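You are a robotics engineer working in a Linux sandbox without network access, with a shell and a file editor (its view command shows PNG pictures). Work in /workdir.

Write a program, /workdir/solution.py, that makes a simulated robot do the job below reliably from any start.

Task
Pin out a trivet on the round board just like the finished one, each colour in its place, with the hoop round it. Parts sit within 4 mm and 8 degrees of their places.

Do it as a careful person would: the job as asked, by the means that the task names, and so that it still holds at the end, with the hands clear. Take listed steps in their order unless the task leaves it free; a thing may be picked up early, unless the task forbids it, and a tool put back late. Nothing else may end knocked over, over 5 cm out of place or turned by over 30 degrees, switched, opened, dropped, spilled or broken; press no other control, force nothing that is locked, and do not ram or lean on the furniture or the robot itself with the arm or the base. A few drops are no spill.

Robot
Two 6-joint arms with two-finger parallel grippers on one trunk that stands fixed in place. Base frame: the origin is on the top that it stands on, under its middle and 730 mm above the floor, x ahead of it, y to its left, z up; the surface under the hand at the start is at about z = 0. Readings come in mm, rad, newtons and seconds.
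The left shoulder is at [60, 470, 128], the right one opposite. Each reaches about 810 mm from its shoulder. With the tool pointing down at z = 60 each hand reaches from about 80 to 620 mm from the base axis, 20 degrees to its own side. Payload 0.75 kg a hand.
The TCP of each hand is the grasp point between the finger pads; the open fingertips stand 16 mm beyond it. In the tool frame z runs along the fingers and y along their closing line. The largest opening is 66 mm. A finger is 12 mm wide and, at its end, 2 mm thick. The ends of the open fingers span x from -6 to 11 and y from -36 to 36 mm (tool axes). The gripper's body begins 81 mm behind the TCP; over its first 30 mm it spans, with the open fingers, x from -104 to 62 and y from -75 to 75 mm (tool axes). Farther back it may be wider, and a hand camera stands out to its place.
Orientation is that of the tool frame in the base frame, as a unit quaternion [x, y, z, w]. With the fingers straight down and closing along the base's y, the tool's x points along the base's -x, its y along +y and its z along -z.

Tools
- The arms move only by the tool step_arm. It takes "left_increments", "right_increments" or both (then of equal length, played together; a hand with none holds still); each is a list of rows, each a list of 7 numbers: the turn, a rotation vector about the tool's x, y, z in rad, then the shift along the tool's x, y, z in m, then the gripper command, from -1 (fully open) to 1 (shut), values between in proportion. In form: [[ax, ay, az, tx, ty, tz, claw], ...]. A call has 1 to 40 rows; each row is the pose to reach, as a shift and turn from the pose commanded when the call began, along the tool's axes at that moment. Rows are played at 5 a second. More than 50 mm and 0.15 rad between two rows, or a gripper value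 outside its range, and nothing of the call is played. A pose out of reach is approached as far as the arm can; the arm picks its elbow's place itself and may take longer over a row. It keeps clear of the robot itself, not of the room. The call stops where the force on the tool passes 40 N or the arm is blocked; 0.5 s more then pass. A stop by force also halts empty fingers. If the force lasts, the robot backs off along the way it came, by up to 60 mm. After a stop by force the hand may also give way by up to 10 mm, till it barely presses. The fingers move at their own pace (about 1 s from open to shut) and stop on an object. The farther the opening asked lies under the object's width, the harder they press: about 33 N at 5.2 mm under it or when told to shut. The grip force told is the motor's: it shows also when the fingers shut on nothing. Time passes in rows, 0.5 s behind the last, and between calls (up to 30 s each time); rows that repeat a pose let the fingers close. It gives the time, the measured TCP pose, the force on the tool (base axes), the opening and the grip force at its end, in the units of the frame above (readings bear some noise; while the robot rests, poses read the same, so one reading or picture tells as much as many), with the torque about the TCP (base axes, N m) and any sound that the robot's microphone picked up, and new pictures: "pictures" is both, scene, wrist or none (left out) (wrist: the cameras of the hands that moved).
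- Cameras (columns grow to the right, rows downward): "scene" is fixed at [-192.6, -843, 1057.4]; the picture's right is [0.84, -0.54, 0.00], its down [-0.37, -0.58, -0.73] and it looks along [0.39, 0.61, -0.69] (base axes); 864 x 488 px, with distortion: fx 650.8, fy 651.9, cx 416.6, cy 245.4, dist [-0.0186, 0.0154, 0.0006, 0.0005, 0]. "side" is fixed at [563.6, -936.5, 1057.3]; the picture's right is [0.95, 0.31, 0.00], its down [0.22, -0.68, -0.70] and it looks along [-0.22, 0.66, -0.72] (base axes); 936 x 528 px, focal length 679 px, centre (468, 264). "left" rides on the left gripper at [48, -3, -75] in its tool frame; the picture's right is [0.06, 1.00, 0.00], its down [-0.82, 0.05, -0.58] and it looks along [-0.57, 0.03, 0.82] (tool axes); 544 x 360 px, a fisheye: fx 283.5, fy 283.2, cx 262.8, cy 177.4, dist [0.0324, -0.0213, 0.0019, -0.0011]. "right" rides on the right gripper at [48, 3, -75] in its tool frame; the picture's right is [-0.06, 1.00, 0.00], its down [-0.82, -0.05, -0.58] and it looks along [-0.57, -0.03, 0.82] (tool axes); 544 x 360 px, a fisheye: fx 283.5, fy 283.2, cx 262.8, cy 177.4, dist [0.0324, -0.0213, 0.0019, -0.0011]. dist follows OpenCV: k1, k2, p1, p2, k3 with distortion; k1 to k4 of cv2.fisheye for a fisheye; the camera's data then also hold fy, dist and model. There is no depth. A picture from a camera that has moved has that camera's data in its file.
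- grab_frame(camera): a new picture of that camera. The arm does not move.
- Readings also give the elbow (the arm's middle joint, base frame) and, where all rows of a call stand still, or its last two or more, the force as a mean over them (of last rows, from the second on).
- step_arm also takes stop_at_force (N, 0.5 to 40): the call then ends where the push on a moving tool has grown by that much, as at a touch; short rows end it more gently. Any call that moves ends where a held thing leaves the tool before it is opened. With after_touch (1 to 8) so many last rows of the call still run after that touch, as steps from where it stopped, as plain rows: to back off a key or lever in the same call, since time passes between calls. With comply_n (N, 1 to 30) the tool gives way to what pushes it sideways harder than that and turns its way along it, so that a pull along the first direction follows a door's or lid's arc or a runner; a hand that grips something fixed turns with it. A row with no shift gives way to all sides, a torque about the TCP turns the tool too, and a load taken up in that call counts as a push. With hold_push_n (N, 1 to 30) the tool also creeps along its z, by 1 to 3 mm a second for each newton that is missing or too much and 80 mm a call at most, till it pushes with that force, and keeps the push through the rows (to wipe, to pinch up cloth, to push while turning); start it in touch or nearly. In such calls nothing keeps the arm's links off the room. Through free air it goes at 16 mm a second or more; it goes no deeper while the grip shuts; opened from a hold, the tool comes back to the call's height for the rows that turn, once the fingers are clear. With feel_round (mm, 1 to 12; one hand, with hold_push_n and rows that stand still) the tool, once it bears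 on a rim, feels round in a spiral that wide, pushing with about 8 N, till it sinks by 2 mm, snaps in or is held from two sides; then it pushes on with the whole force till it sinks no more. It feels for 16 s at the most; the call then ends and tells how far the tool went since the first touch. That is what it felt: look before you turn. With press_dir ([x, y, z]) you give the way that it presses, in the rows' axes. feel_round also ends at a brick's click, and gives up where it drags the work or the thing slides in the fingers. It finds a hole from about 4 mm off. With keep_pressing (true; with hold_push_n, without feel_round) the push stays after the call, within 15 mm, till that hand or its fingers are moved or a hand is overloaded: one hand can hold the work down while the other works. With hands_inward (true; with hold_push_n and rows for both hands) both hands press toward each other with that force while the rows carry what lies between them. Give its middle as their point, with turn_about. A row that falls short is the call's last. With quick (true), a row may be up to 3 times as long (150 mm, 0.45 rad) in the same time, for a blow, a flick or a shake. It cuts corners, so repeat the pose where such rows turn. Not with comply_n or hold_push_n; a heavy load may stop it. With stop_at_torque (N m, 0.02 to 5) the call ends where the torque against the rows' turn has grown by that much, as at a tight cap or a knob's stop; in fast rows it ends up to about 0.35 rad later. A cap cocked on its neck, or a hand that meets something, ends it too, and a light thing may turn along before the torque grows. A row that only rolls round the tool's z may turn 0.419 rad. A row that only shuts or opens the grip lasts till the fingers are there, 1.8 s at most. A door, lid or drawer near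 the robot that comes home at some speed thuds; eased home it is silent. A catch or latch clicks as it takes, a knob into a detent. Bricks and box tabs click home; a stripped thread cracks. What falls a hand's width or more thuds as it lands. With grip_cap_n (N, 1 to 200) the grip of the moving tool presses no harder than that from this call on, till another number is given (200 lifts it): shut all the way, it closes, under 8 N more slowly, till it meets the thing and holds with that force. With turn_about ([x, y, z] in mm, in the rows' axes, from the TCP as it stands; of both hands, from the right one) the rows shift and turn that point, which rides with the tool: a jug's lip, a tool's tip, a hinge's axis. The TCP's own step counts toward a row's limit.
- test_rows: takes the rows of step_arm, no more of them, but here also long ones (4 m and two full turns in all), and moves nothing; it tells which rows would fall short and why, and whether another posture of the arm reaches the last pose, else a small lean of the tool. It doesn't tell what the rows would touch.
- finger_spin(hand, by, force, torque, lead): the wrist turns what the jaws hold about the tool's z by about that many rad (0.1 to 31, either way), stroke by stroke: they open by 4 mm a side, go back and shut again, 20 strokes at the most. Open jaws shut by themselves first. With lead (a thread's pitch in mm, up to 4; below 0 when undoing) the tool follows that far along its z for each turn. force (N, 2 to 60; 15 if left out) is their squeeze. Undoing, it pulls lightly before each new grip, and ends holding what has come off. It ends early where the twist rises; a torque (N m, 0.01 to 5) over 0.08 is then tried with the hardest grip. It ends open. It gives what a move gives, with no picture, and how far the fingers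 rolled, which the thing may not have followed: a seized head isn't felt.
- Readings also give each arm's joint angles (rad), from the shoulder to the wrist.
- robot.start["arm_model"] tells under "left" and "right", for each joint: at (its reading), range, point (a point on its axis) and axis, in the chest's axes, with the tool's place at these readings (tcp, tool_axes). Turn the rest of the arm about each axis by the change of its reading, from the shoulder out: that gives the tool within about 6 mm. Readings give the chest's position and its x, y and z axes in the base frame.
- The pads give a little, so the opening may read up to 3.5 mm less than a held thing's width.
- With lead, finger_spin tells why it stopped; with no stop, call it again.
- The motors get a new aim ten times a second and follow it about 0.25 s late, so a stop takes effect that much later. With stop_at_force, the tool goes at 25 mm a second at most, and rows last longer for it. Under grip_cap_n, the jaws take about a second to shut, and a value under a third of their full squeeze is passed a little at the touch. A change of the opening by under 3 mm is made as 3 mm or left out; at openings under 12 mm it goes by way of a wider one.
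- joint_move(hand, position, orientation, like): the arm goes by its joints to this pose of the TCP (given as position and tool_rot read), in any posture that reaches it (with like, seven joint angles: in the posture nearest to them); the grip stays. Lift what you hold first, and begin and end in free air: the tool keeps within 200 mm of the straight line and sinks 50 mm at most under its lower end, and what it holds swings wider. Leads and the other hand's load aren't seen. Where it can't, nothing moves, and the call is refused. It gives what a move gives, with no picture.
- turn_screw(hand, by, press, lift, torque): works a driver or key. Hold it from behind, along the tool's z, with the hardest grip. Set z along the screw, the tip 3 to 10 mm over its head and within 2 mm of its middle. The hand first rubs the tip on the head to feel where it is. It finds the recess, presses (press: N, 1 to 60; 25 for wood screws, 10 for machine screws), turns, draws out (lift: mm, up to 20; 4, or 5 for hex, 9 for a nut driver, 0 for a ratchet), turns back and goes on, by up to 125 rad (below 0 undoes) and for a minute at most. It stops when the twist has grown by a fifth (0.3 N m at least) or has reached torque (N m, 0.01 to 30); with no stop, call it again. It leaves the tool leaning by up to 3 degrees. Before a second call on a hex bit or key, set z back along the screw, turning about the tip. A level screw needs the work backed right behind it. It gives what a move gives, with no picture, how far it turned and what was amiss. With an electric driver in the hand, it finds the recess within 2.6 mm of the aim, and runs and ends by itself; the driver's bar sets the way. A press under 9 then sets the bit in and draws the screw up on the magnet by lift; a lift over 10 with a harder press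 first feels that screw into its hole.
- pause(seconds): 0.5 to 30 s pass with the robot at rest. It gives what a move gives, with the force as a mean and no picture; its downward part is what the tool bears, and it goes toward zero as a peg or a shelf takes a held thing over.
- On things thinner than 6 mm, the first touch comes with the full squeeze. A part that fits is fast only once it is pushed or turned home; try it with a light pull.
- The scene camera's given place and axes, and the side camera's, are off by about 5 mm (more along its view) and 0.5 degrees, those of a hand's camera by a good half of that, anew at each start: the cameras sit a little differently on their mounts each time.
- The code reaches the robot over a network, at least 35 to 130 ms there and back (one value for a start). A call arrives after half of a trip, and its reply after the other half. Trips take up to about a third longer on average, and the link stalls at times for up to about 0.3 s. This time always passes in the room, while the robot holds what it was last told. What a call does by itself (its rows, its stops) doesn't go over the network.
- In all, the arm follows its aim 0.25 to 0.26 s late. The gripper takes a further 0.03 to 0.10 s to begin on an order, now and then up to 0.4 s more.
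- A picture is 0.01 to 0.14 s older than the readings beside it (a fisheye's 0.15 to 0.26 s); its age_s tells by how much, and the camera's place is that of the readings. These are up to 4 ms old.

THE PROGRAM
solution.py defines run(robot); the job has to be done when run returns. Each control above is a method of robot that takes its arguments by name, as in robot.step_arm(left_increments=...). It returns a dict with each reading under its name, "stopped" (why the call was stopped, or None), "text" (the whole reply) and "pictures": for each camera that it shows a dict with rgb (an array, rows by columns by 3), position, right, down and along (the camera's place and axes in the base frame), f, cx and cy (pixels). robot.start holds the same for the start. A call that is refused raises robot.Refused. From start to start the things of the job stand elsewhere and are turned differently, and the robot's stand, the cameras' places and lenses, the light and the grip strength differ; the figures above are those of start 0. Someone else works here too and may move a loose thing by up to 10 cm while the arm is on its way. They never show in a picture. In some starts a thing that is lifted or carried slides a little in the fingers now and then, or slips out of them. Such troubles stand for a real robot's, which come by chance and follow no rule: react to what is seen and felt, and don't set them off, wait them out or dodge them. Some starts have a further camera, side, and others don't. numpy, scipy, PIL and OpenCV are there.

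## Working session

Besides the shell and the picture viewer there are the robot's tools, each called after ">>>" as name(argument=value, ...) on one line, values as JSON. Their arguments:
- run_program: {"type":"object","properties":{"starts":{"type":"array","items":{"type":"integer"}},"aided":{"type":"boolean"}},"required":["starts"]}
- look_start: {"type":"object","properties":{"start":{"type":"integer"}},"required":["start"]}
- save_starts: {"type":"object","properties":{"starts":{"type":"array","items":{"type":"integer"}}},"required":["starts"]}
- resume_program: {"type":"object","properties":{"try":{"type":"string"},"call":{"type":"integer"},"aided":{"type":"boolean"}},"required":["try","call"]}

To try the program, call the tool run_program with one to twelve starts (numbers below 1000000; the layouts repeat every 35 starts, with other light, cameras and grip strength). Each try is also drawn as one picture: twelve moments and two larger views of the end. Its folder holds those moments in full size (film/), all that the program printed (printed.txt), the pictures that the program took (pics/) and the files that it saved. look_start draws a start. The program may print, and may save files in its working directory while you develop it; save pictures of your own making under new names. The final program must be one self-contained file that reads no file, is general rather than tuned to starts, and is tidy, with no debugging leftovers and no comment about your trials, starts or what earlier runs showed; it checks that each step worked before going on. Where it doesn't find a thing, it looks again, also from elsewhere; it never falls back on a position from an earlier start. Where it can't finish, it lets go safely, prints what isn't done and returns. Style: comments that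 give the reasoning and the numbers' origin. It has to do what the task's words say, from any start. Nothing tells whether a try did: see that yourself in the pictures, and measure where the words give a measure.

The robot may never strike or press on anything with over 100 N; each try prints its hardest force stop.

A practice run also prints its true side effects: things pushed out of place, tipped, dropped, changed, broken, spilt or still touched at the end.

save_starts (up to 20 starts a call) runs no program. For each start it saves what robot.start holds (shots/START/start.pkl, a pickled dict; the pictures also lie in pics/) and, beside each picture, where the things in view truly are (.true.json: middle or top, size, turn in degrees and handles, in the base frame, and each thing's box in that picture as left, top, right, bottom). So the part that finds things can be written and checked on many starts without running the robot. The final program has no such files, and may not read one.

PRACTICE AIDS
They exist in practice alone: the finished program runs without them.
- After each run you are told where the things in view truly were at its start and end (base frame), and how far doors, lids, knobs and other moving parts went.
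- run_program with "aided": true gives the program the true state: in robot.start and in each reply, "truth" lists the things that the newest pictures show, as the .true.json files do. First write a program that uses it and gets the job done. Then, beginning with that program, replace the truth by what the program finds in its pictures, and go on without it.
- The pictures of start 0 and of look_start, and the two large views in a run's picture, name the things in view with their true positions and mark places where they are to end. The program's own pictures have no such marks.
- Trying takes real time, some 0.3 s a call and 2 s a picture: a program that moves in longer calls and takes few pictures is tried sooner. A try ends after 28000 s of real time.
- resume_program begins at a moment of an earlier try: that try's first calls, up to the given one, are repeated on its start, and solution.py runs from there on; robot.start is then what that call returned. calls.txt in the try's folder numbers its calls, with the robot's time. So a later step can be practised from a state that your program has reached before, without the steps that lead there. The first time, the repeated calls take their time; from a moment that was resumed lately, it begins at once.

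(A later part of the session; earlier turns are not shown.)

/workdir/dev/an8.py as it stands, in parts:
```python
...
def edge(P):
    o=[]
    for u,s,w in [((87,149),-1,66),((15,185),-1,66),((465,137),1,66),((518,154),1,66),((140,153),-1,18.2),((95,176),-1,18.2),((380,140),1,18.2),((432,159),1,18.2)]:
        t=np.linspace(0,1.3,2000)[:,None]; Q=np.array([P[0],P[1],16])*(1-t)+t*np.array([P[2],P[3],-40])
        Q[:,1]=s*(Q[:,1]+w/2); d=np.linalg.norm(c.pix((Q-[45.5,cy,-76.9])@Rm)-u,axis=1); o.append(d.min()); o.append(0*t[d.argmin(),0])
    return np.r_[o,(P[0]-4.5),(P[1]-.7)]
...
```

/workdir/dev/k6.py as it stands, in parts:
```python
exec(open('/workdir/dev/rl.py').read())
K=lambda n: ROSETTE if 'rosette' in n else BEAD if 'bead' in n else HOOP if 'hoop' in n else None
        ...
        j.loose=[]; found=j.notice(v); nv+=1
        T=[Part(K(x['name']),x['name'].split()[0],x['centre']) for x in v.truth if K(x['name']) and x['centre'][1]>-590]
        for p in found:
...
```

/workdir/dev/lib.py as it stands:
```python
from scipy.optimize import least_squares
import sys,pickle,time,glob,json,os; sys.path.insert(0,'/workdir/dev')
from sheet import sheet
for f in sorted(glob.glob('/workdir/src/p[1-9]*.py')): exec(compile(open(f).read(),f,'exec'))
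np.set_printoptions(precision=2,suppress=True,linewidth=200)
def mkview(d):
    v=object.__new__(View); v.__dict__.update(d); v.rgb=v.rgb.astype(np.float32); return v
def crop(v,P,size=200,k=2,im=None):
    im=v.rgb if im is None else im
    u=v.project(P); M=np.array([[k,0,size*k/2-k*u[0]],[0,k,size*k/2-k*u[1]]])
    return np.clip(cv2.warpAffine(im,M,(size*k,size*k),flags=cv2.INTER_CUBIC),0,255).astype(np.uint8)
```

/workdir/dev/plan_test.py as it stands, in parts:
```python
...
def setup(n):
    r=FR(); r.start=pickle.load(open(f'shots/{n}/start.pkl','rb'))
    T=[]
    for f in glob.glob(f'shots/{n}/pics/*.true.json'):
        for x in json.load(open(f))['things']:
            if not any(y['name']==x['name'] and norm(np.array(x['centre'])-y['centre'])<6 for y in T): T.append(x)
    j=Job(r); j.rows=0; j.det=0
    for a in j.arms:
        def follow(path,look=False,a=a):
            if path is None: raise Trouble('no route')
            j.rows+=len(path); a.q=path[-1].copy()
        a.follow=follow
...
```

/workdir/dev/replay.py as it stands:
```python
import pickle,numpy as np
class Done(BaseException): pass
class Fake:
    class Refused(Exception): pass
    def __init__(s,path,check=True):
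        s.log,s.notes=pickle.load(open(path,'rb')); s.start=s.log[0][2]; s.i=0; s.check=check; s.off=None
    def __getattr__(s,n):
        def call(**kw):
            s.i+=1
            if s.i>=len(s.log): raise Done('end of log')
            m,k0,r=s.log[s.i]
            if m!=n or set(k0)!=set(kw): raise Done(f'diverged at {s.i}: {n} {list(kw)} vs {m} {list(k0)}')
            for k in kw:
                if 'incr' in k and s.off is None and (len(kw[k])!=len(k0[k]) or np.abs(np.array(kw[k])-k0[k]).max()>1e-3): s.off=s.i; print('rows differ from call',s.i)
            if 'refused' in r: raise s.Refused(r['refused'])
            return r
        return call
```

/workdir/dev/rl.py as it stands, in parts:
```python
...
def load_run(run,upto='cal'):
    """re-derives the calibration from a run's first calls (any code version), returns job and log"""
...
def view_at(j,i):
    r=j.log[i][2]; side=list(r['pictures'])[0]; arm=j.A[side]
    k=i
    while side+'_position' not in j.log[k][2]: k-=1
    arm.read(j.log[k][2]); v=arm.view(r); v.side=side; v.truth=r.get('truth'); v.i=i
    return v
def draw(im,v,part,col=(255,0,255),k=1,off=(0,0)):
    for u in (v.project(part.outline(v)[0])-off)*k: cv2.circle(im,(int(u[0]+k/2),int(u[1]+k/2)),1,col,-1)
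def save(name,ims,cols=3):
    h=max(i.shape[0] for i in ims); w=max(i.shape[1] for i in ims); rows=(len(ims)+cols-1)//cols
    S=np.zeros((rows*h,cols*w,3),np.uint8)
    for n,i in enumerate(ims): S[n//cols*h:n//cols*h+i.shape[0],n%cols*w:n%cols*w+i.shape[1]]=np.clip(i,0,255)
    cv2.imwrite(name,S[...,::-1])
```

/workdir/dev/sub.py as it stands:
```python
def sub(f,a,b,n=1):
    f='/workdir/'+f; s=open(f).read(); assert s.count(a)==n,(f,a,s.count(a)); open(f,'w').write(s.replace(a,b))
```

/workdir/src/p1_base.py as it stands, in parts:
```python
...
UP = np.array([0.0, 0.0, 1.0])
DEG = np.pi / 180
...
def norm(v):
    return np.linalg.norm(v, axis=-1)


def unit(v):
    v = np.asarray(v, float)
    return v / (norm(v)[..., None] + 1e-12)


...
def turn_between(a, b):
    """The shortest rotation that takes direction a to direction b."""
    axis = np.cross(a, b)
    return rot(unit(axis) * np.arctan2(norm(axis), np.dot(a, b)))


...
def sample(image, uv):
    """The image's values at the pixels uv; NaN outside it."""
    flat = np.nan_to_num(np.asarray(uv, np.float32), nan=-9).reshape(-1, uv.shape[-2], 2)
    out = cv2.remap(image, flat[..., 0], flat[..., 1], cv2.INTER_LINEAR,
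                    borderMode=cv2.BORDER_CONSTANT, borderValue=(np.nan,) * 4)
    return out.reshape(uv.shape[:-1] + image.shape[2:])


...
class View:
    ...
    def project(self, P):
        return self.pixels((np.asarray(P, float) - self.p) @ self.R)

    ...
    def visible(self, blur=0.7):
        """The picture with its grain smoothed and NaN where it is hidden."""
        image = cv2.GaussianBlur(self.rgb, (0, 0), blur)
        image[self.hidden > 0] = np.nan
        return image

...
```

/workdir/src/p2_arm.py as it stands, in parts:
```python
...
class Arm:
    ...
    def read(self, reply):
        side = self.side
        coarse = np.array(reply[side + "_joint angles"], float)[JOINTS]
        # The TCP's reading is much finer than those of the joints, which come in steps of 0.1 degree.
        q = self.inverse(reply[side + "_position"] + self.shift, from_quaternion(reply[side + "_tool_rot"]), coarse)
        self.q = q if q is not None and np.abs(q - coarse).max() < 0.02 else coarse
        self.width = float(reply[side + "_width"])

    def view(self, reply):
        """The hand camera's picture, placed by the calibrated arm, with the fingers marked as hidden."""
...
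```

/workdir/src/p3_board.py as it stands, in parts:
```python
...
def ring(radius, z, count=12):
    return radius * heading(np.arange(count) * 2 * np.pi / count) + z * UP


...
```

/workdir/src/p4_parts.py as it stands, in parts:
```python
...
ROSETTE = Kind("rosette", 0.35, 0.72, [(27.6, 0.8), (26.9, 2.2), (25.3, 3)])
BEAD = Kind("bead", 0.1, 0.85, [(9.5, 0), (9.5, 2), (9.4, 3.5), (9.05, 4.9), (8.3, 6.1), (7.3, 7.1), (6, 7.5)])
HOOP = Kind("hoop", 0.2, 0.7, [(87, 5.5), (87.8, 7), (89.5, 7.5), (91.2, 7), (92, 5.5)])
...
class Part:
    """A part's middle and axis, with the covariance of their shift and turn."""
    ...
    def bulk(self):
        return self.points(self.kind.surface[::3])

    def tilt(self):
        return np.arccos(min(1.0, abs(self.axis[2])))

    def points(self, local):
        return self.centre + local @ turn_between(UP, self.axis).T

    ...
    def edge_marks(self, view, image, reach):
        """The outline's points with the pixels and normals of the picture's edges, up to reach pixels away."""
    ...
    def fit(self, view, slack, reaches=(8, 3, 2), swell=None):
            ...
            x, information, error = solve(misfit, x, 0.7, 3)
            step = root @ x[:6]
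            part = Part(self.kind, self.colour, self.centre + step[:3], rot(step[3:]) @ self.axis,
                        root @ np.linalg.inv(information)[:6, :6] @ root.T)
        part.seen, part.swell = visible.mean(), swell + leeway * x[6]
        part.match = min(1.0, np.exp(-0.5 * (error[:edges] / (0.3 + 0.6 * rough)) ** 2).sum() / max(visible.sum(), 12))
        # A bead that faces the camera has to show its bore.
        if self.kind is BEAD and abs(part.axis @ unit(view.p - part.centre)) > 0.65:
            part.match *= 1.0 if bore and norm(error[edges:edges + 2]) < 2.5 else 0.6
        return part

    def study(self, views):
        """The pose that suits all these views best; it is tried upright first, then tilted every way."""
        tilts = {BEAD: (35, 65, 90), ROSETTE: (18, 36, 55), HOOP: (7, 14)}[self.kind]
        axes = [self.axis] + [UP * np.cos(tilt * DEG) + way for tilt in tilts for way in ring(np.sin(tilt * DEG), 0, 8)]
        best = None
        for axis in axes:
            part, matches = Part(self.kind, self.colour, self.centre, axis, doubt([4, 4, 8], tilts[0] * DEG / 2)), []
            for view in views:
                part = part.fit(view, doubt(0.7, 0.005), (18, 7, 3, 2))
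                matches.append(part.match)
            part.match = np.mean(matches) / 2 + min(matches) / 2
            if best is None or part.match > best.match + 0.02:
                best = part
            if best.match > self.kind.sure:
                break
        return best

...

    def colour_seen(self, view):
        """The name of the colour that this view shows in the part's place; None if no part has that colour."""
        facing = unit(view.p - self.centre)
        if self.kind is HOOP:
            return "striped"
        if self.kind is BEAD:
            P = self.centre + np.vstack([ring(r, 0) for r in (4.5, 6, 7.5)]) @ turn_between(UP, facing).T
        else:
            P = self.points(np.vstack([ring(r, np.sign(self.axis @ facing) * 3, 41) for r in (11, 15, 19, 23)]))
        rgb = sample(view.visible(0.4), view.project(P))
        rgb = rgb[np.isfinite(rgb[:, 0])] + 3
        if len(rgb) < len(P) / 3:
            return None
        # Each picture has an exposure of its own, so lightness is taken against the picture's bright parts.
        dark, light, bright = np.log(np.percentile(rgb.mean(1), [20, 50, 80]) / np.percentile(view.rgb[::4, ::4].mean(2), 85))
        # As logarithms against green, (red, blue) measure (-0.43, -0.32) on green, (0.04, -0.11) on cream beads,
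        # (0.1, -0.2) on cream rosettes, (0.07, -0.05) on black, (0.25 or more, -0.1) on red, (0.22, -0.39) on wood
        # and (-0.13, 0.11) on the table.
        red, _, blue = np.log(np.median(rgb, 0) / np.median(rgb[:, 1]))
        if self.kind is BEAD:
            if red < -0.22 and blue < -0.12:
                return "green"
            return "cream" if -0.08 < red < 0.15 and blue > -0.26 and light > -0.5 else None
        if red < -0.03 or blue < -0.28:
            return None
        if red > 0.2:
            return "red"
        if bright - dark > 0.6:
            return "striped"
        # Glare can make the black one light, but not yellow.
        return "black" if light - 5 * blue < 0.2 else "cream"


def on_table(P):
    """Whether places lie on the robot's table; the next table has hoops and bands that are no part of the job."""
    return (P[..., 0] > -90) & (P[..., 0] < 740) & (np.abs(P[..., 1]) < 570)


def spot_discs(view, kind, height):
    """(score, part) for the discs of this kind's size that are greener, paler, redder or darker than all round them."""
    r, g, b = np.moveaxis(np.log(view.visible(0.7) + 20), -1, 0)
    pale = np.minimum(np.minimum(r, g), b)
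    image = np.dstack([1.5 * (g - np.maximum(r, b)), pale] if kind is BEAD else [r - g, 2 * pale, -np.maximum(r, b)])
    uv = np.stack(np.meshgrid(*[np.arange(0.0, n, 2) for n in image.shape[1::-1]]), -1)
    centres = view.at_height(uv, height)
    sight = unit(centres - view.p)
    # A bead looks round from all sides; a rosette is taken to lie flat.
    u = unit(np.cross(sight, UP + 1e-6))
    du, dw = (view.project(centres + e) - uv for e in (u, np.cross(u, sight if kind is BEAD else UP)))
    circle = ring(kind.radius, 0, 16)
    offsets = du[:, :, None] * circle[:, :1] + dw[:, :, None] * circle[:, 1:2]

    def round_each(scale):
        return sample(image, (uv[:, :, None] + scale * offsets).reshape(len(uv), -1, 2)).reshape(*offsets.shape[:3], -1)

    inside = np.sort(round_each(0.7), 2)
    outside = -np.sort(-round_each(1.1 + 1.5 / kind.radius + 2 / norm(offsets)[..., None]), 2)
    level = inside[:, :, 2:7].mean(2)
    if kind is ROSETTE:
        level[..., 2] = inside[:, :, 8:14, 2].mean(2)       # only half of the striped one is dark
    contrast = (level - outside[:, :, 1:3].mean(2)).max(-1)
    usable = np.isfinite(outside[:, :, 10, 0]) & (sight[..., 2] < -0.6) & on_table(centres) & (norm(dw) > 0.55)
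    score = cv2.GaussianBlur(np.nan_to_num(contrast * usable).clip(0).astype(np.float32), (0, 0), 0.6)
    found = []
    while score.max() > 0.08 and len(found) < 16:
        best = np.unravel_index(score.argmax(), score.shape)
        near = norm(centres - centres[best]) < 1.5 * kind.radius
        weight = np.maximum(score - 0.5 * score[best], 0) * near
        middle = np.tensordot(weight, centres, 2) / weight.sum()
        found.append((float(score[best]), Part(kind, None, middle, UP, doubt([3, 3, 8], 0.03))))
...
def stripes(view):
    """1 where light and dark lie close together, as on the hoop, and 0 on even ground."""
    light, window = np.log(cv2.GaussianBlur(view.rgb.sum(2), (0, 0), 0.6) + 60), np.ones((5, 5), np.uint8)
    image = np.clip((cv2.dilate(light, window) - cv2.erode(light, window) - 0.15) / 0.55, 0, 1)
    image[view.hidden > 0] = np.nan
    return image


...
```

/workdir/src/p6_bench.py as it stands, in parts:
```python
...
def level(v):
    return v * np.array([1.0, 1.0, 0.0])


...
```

View /workdir/pics/k6af.png

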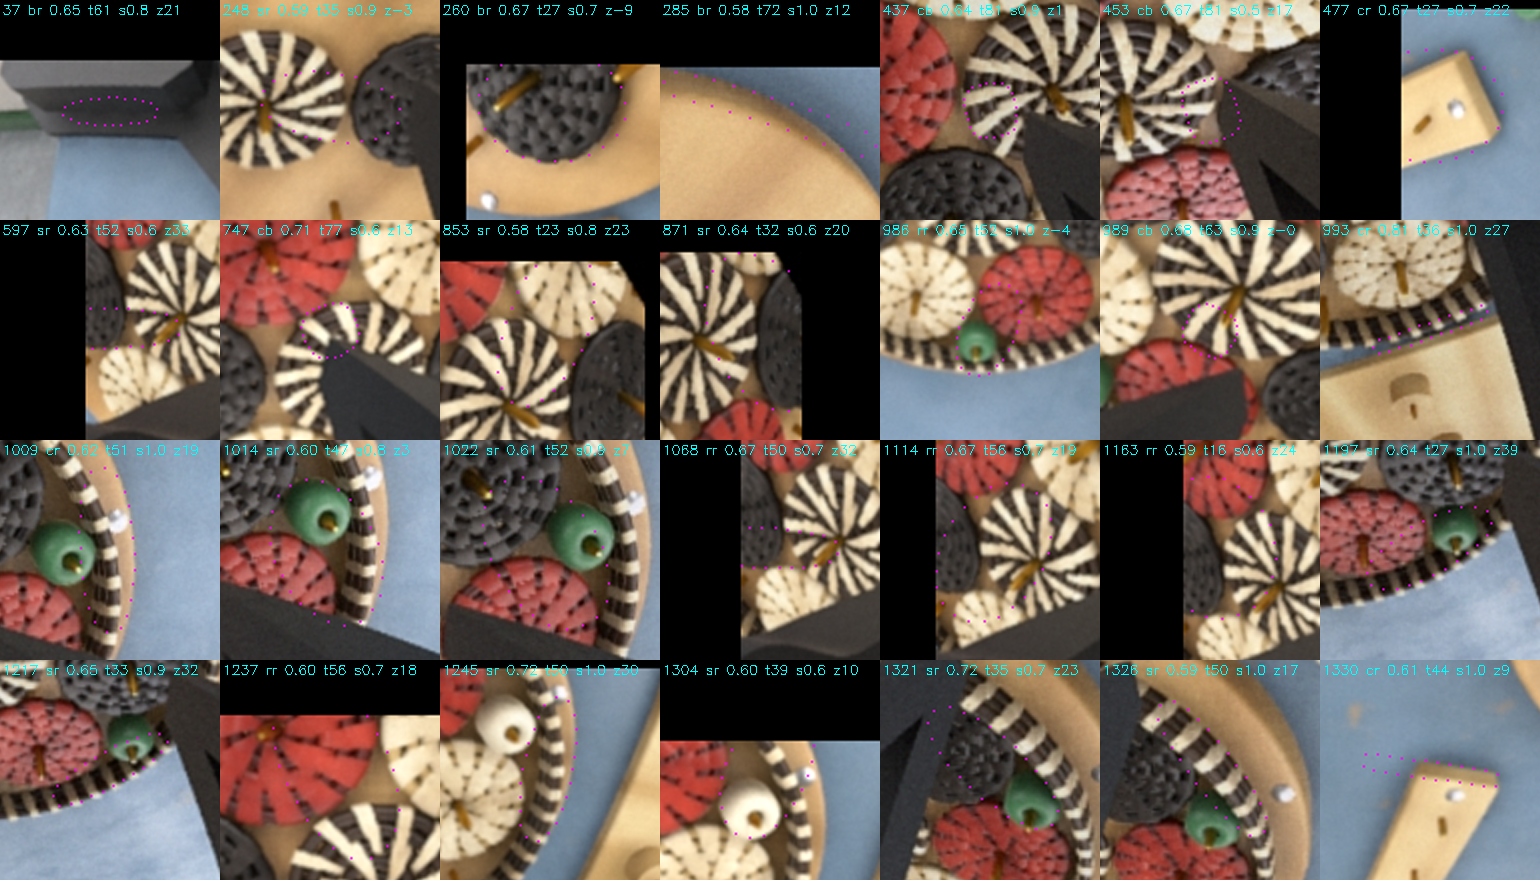

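View /workdir/pics/k6am.png

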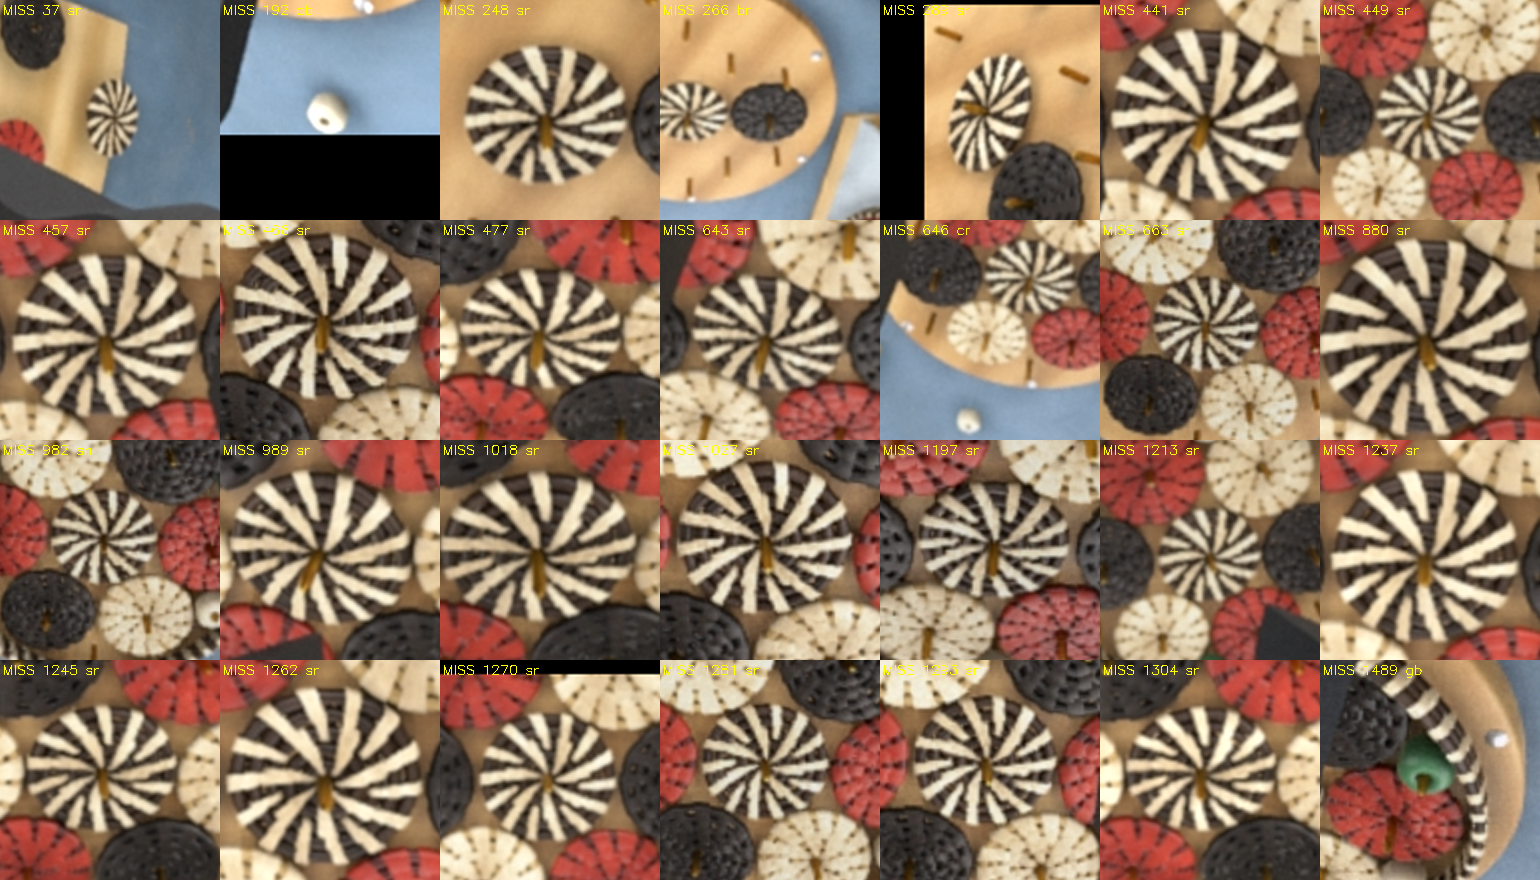

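View /workdir/pics/k6bf.png

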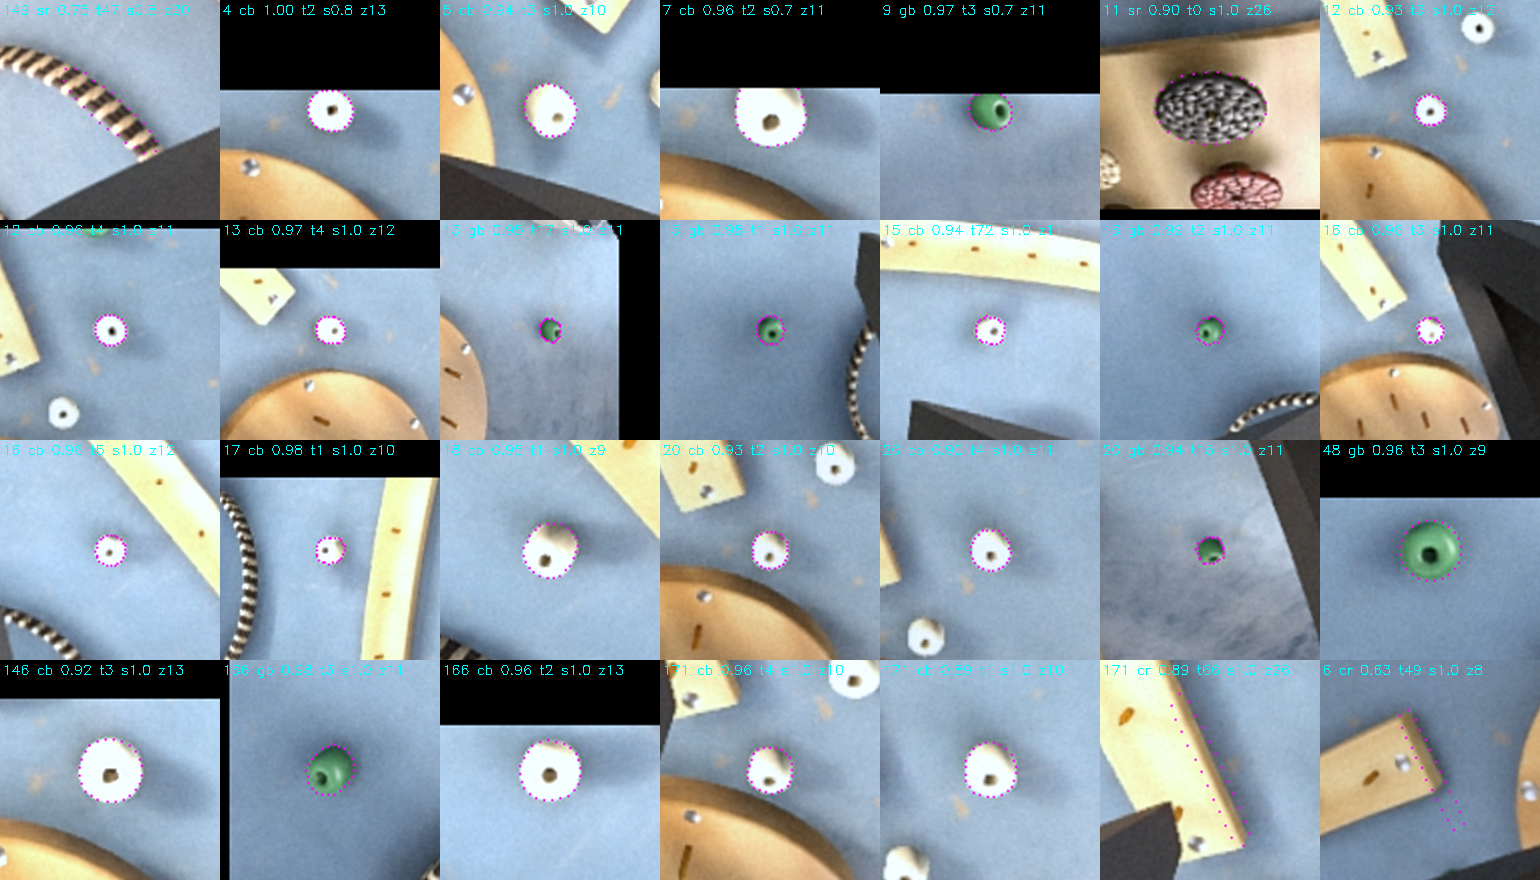

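View /workdir/pics/k6bm.png

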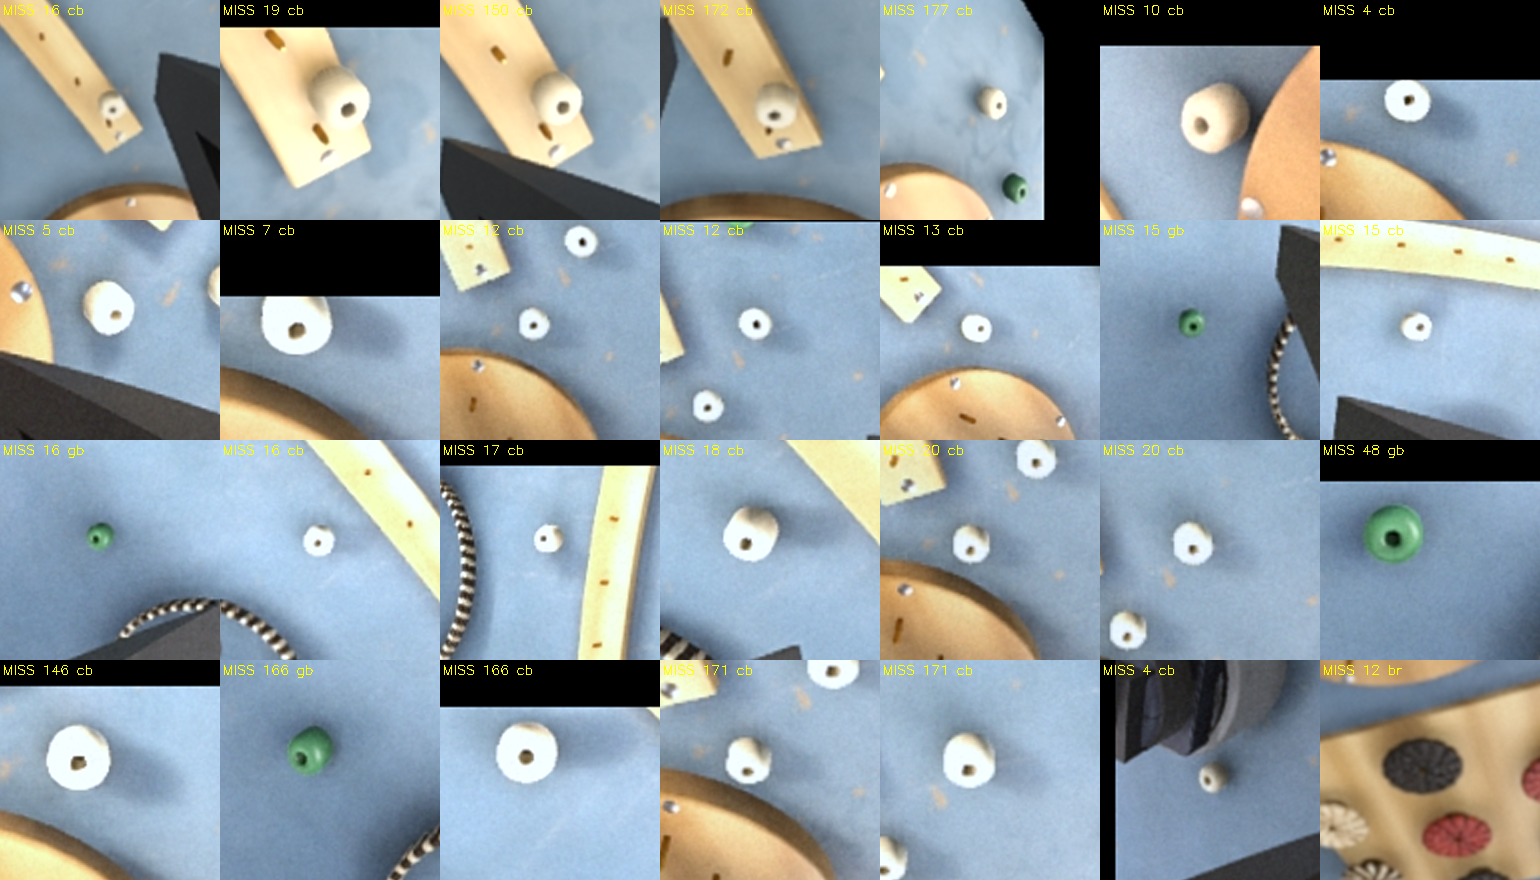

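```bash
cd /workdir; python - <<'E'
exec(open('dev/sub.py').read())
s=open('src/p4_parts.py').read()
a=s.index('    def colour_seen(self, view):'); b=s.index('def on_table')
s=s[:a]+'''    def colour_seen(self, view):
        """The colour that this view shows in the part's place; None if no part has it, or if it is not one all over."""
        facing = unit(view.p - self.centre)
        if self.kind is HOOP:
            return "striped"
        if self.kind is BEAD:
            P = self.centre + np.stack([ring(r, 0, 24) for r in (4.5, 6, 7.5)], 1) @ turn_between(UP, facing).T
        else:
            P = self.points(np.stack([ring(r, np.sign(self.axis @ facing) * 3, 48) for r in (11, 15, 19, 23)], 1))
        rgb = sample(view.visible(0.4), view.project(P)) + 3
        # Each picture has an exposure of its own, so lightness is taken against the picture's bright parts.
        rgb /= np.percentile(view.rgb[::4, ::4].mean(2), 85)
        whole, *sectors = (colour_name(self.kind, some.reshape(-1, 3)) for some in [rgb, *np.split(rgb, 6)])
        shown = np.isfinite(rgb[..., 0]).reshape(6, -1).mean(1) > 1 / 3
        return whole if sectors.count(whole) > (0.45 if self.kind is BEAD else 0.7) * shown.sum() else None


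def colour_name(kind, rgb):
    """The colour of a part of this kind that shows these pixels; None if there is none such, or too few show.

    As logarithms against green, (red, blue) measure (-0.43, -0.32) on green and (0.04, -0.11) on cream beads,
    (0.1, -0.2) on cream, (0.07, -0.05) on black and (0.25 or more, -0.1) on red rosettes, (0.22, -0.39) on wood
    and (-0.13, 0.11) on the table.
    """
    shown = np.isfinite(rgb[:, 0])
    if shown.mean() <= 1 / 3:
        return None
    dark, light, bright = np.log(np.percentile(rgb[shown].mean(1), [20, 50, 80]))
    red, _, blue = np.log(np.median(rgb[shown] / rgb[shown, 1:2], 0))
    if kind is BEAD:
        if red < -0.22 and blue < -0.12:
            return "green"
        return "cream" if -0.08 < red < 0.2 and blue > -0.3 and light > -0.7 else None
    if red < -0.03 or blue < -0.28:
        return None
    if red > 0.2:
        return "red"
    # Glare can make the black one light or speckled, but not yellow.
    if bright - dark > max(0.5, 1.1 + 4 * blue):
        return "striped"
    return "black" if light - 5 * blue < 0.2 else "cream"


'''+s[b:]
open('src/p4_parts.py','w').write(s)
sub('src/p4_parts.py','''that are greener, paler, redder or darker than all round them."""''','''that have more of a part's colour than all round them."""''')
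sub('src/p4_parts.py','''    image = np.dstack([1.5 * (g - np.maximum(r, b)), pale] if kind is BEAD else [r - g, 2 * pale, -np.maximum(r, b)])
''','''    if kind is BEAD:
        creamy = np.minimum(g - np.nanmedian(g) + 0.6, 0) - 1.5 * np.hypot(r - g - 0.05, b - g + 0.11)
        image = np.dstack([1.5 * (g - np.maximum(r, b)), pale, creamy])
    else:
        image = np.dstack([r - g, 2 * pale, -np.maximum(r, b), 0.7 * cv2.GaussianBlur(stripes(view), (0, 0), 2)])
''')
sub('src/p4_parts.py','''    level = inside[:, :, 2:7].mean(2)
    if kind is ROSETTE:
        level[..., 2] = inside[:, :, 8:14, 2].mean(2)       # only half of the striped one is dark
    contrast = (level - outside[:, :, 1:3].mean(2)).max(-1)
''','''    contrast = np.nan_to_num(inside[:, :, 2:7].mean(2) - outside[:, :, 1:3].mean(2)).max(-1)
''')
sub('src/p4_parts.py','''            part.match *= 1.0 if bore and norm(error[edges:edges + 2]) < 2.5 else 0.6
''','''            part.match *= 1.0 if bore and norm(error[edges:edges + 2]) < 2.5 else 0.6
        # Seen edge on, a rosette would match any straight edge.
        if self.kind is ROSETTE and abs(part.axis @ unit(view.p - part.centre)) < 0.3:
            part.match *= 0.5
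''')
sub('src/p4_parts.py','''            part.match = np.mean(matches) / 2 + min(matches) / 2
''','''            # A part lies on something, between the table and the pins' tips; one view tells heights to about 8 mm.
            lowest = part.bulk()[:, 2].min()
            part.match = np.mean(matches) / 2 + min(matches) / 2 - max(0, -8 - lowest, lowest - 40) / 50
''')
s=open('dev/k6.py').read()
s=s.replace("T=[Part(K(x['name']),x['name'].split()[0],x['centre'])","off=j.board.centre-[min((230,280,330),key=lambda x:abs(x-j.board.centre[0])),40,18]; T=[Part(K(x['name']),x['name'].split()[0],x['centre']+off)")
open('dev/k6.py','w').write(s)
E
(python dev/k6.py a 010_start20:3 > /tmp/a.txt &  python dev/k6.py b 008_start109:1 008_start17:1 008_start7:1 010_start0:1 > /tmp/b.txt; wait); cat /tmp/a.txt /tmp/b.txt | grep -v True
```

```text
143 views 1.48s each 651 found 4 false 43 missed
('bead', 'cream', False) 4 0.63 0.63 0.67 0.71 0.71 | 0.56 0.57 0.75 0.93 0.94 | 42 45 64 68 68 | -0 1 10 13 13 | 0.06 0.06 0.16 0.29 0.30 | 0 0 0 0 0
89 views 0.66s each 165 found 6 false 16 missed
('bead', 'cream', False) 2 0.96 0.96 0.96 0.97 0.97 | 1.00 1.00 1.00 1.00 1.00 | 2 2 2 2 2 | 11 11 12 13 13 | 0.89 0.89 0.93 0.97 0.97 | 0 0 0 0 0
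('bead', 'green', False) 4 0.96 0.97 0.98 0.99 0.99 | 1.00 1.00 1.00 1.00 1.00 | 1 1 3 3 3 | 9 9 11 11 11 | 0.73 0.74 0.86 0.97 0.98 | 0 0 0 0 0
```

```bash
cd /workdir; cat /tmp/a.txt | grep True; python -c "
import cv2,numpy as np
a=cv2.imread('pics/k6am.png'); b=cv2.imread('pics/k6bm.png'); cv2.imwrite('pics/k6m.png',cv2.resize(np.vstack([a,b]),None,fx=.8,fy=.8,interpolation=cv2.INTER_AREA))"
```

```text
('bead', 'cream', True) 70 0.60 0.71 0.95 0.98 1.00 | 0.61 1.00 1.00 1.00 1.00 | 1 1 3 73 84 | 9 10 11 14 15 | 0.06 0.36 0.83 0.98 1.00 | -17 -16 2 4 7
('bead', 'green', True) 146 0.61 0.70 0.93 0.99 1.00 | 0.61 0.74 1.00 1.00 1.00 | 0 1 3 77 88 | 9 9 11 17 26 | 0.00 0.32 0.77 0.98 1.00 | -15 -14 1 3 6
('hoop', 'striped', True) 14 0.65 0.78 0.88 0.90 0.90 | 0.55 0.58 0.99 1.00 1.00 | 0 0 0 0 1 | 5 5 7 15 25 | 0.42 0.44 0.50 0.99 1.00 | -3 -3 -1 1 1
('rosette', 'black', True) 135 0.60 0.65 0.74 0.90 0.96 | 0.54 0.58 0.90 1.00 1.00 | 0 0 1 38 63 | 11 19 21 24 33 | 0.56 0.61 0.82 0.95 0.96 | -10 -3 -0 3 12
('rosette', 'cream', True) 117 0.61 0.71 0.80 0.89 0.95 | 0.60 0.65 1.00 1.00 1.00 | 0 1 2 4 64 | 13 18 21 23 25 | 0.33 0.62 0.79 0.98 0.99 | -8 -4 -0 1 2
('rosette', 'red', True) 114 0.59 0.67 0.78 0.91 0.97 | 0.53 0.60 1.00 1.00 1.00 | 0 0 2 8 51 | 15 19 21 24 27 | 0.52 0.57 0.81 0.98 1.00 | -6 -2 0 1 6
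('rosette', 'striped', True) 51 0.58 0.59 0.68 0.83 0.87 | 0.62 0.75 1.00 1.00 1.00 | 0 1 2 41 61 | 3 3 20 22 32 | 0.41 0.41 0.83 0.99 1.00 | -13 -8 -1 1 1
```

View /workdir/pics/k6m.png

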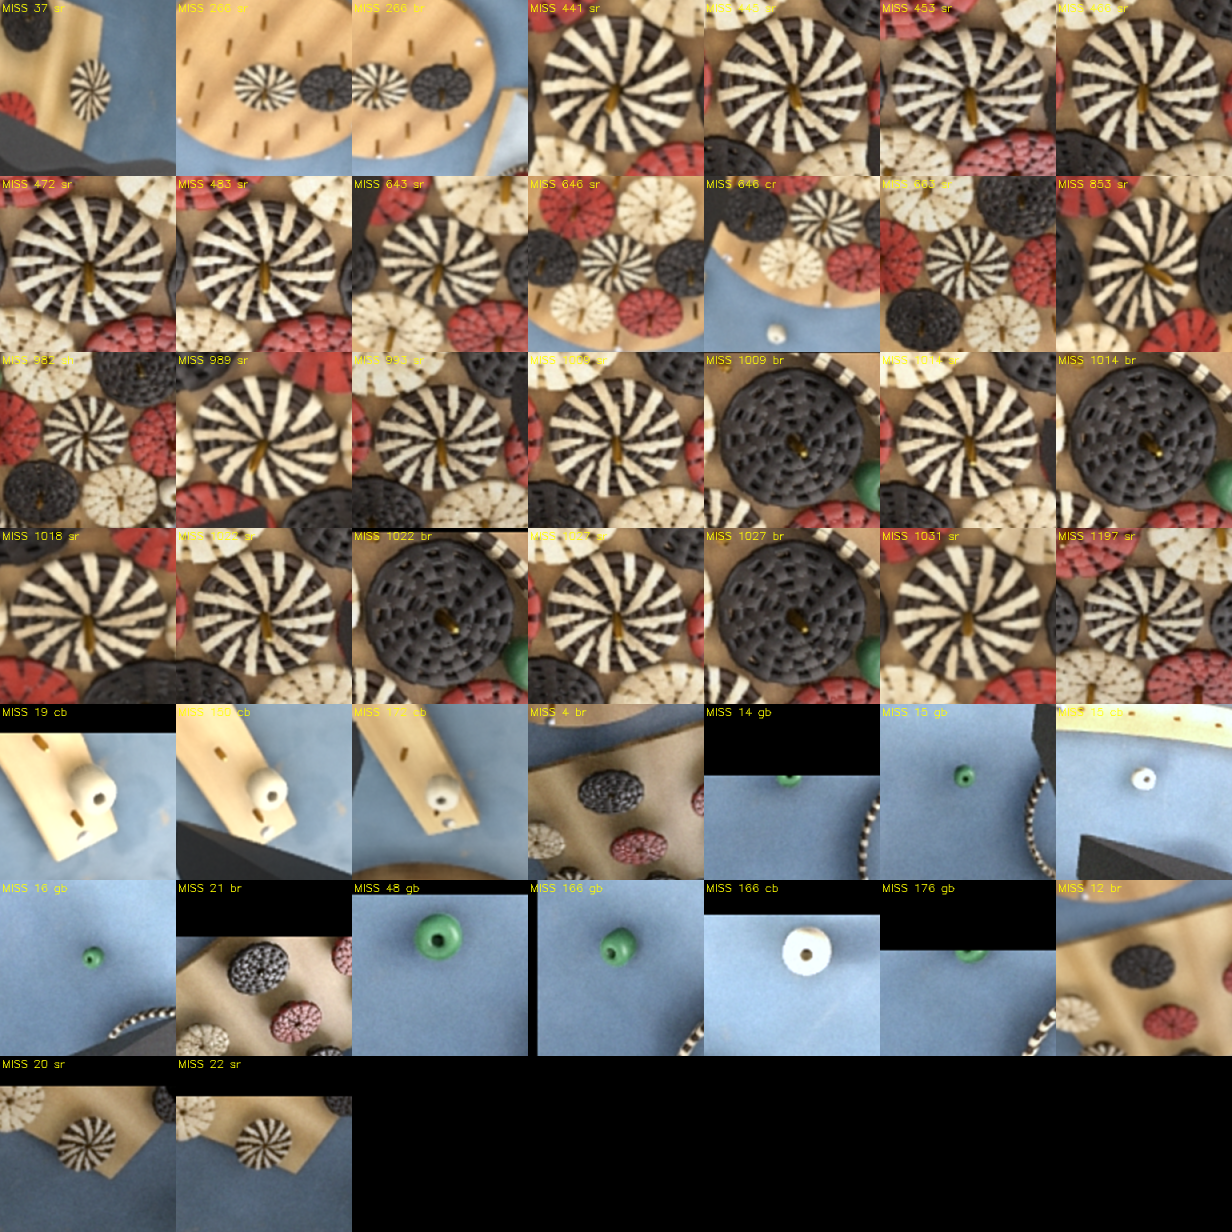

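```bash
cd /workdir; cat > dev/k7.py <<'E'
exec(open('/workdir/dev/rl.py').read())
K=lambda n: ROSETTE if 'rosette' in n else BEAD if 'bead' in n else HOOP if 'hoop' in n else None
ims=[]
for run,calls,name in [('008_start109',[16,19,150,172],'cream bead'),('010_start0',[20,22],'striped rosette'),('010_start20',[37,266],'striped rosette')]:
    j=load_run(run); off=j.board.centre-[min((230,280,330),key=lambda x:abs(x-j.board.centre[0])),40,18]
    for i in calls:
        v=view_at(j,i); t=[x for x in v.truth if x['name']==name and x['centre'][2]>12][0]; k=K(name); t=Part(k,None,t['centre']+off)
        G=[(s,p) for s,p in spot_discs(v,k,12 if k is BEAD else 18) if norm(np.cross(p.centre-t.centre,unit(t.centre-v.p)))<k.radius]
        f=t.study([v]); print(run,i,t.centre,[(round(s,2),p.centre,p.colour_seen(v),p.study([v]).match) for s,p in G],'| from truth',f.centre,f'{f.match:.2f} t{f.tilt()/DEG:.0f}',f.colour_seen(v))
        a=crop(v,t.centre,70,5); o=v.project(t.centre)-35; draw(a,v,f,k=5,off=o)
        P,seen,n,vis=f.edge_marks(v,v.visible(),3)
        for u in (seen-o)*5: cv2.circle(a,(int(u[0]+.5),int(u[1]+.5)),1,(0,255,0),-1)
        ims.append(a)
save('pics/k7.png',ims,4)
E
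python dev/k7.py
```

```text
008_start109 16 [ 192.4  -137.57   18.  ] [(0.13, array([ 192.26, -131.86,   12.  ]), 'cream', np.float64(0.8639762037773107))] | from truth [ 191.46 -138.08   17.42] 0.84 t90 cream
008_start109 19 [ 192.4  -137.57   18.  ] [] | from truth [ 191.08 -139.7    19.52] 0.74 t1 cream
008_start109 150 [ 192.4  -137.57   18.  ] [] | from truth [ 190.68 -138.9    18.33] 0.84 t1 cream
008_start109 172 [ 192.4  -137.57   18.  ] [(0.1, array([ 195.92, -128.29,   12.  ]), 'cream', np.float64(0.786302940459446))] | from truth [ 190.96 -137.45   18.19] 0.80 t3 cream
010_start0 20 [401.31 340.22  25.  ] [] | from truth [402.54 339.71  24.87] 0.79 t2 striped
010_start0 22 [401.31 340.22  25.  ] [] | from truth [401.87 340.16  24.56] 0.82 t1 striped
010_start20 37 [399.27 340.39  25.  ] [] | from truth [400.28 338.9   27.92] 0.85 t1 cream
010_start20 266 [280.27  36.39  21.  ] [] | from truth [281.17  36.57  20.36] 0.87 t2 None
```

View /workdir/pics/k7.png

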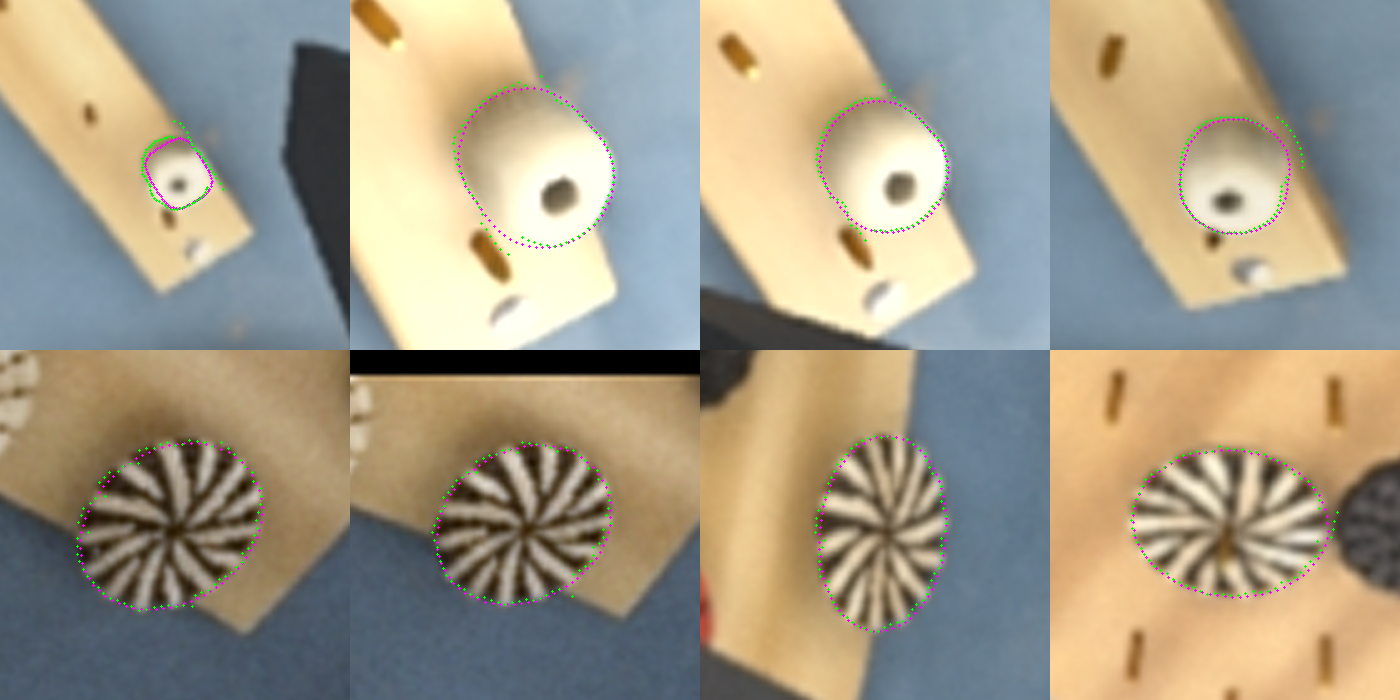

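```bash
cd /workdir; cat > dev/k8.py <<'E'
exec(open('/workdir/dev/rl.py').read())
out=[]
for n in range(35):
    T=[]
    for f in glob.glob(f'shots/{n}/pics/*.true.json'):
        for x in json.load(open(f))['things']:
            if 'bead' in x['name'] and x['centre'][1]>-590 and not any(norm(np.array(x['centre'])-y['centre'])<6 for y in T): T.append(x)
    s=[f"{x['name'][0]}z{x['centre'][2]:.0f}t{x['tilt']}" for x in T if x['centre'][2]>9]
    if s: out.append(f'{n}:'+','.join(s))
print(' '.join(out))
j=load_run('008_start109'); ims=[]
for i in (16,19,150,172):
    v=view_at(j,i); c=np.array([191.,-138,18])
    r,g,b=np.moveaxis(np.log(v.visible(.7)+20),-1,0)
    for im,lo,hi in((np.minimum(np.minimum(r,g),b),4.5,5.7),(b-g,-.45,.15),(r-g,-.2,.3),(np.minimum(g-np.nanmedian(g)+.6,0)-1.5*np.hypot(r-g-.05,b-g+.11),-.5,0)):
        ims.append(crop(v,c,90,3,np.repeat(np.nan_to_num((im-lo)/(hi-lo)*255)[...,None],3,2)))
save('pics/k8.png',ims,4)
E
python dev/k8.py
```

```text
4:cz18t0 6:gz18t0 10:gz18t0 12:gz18t0 17:gz10t52 20:cz18t0 21:cz18t0 23:cz10t52 33:gz18t0
```

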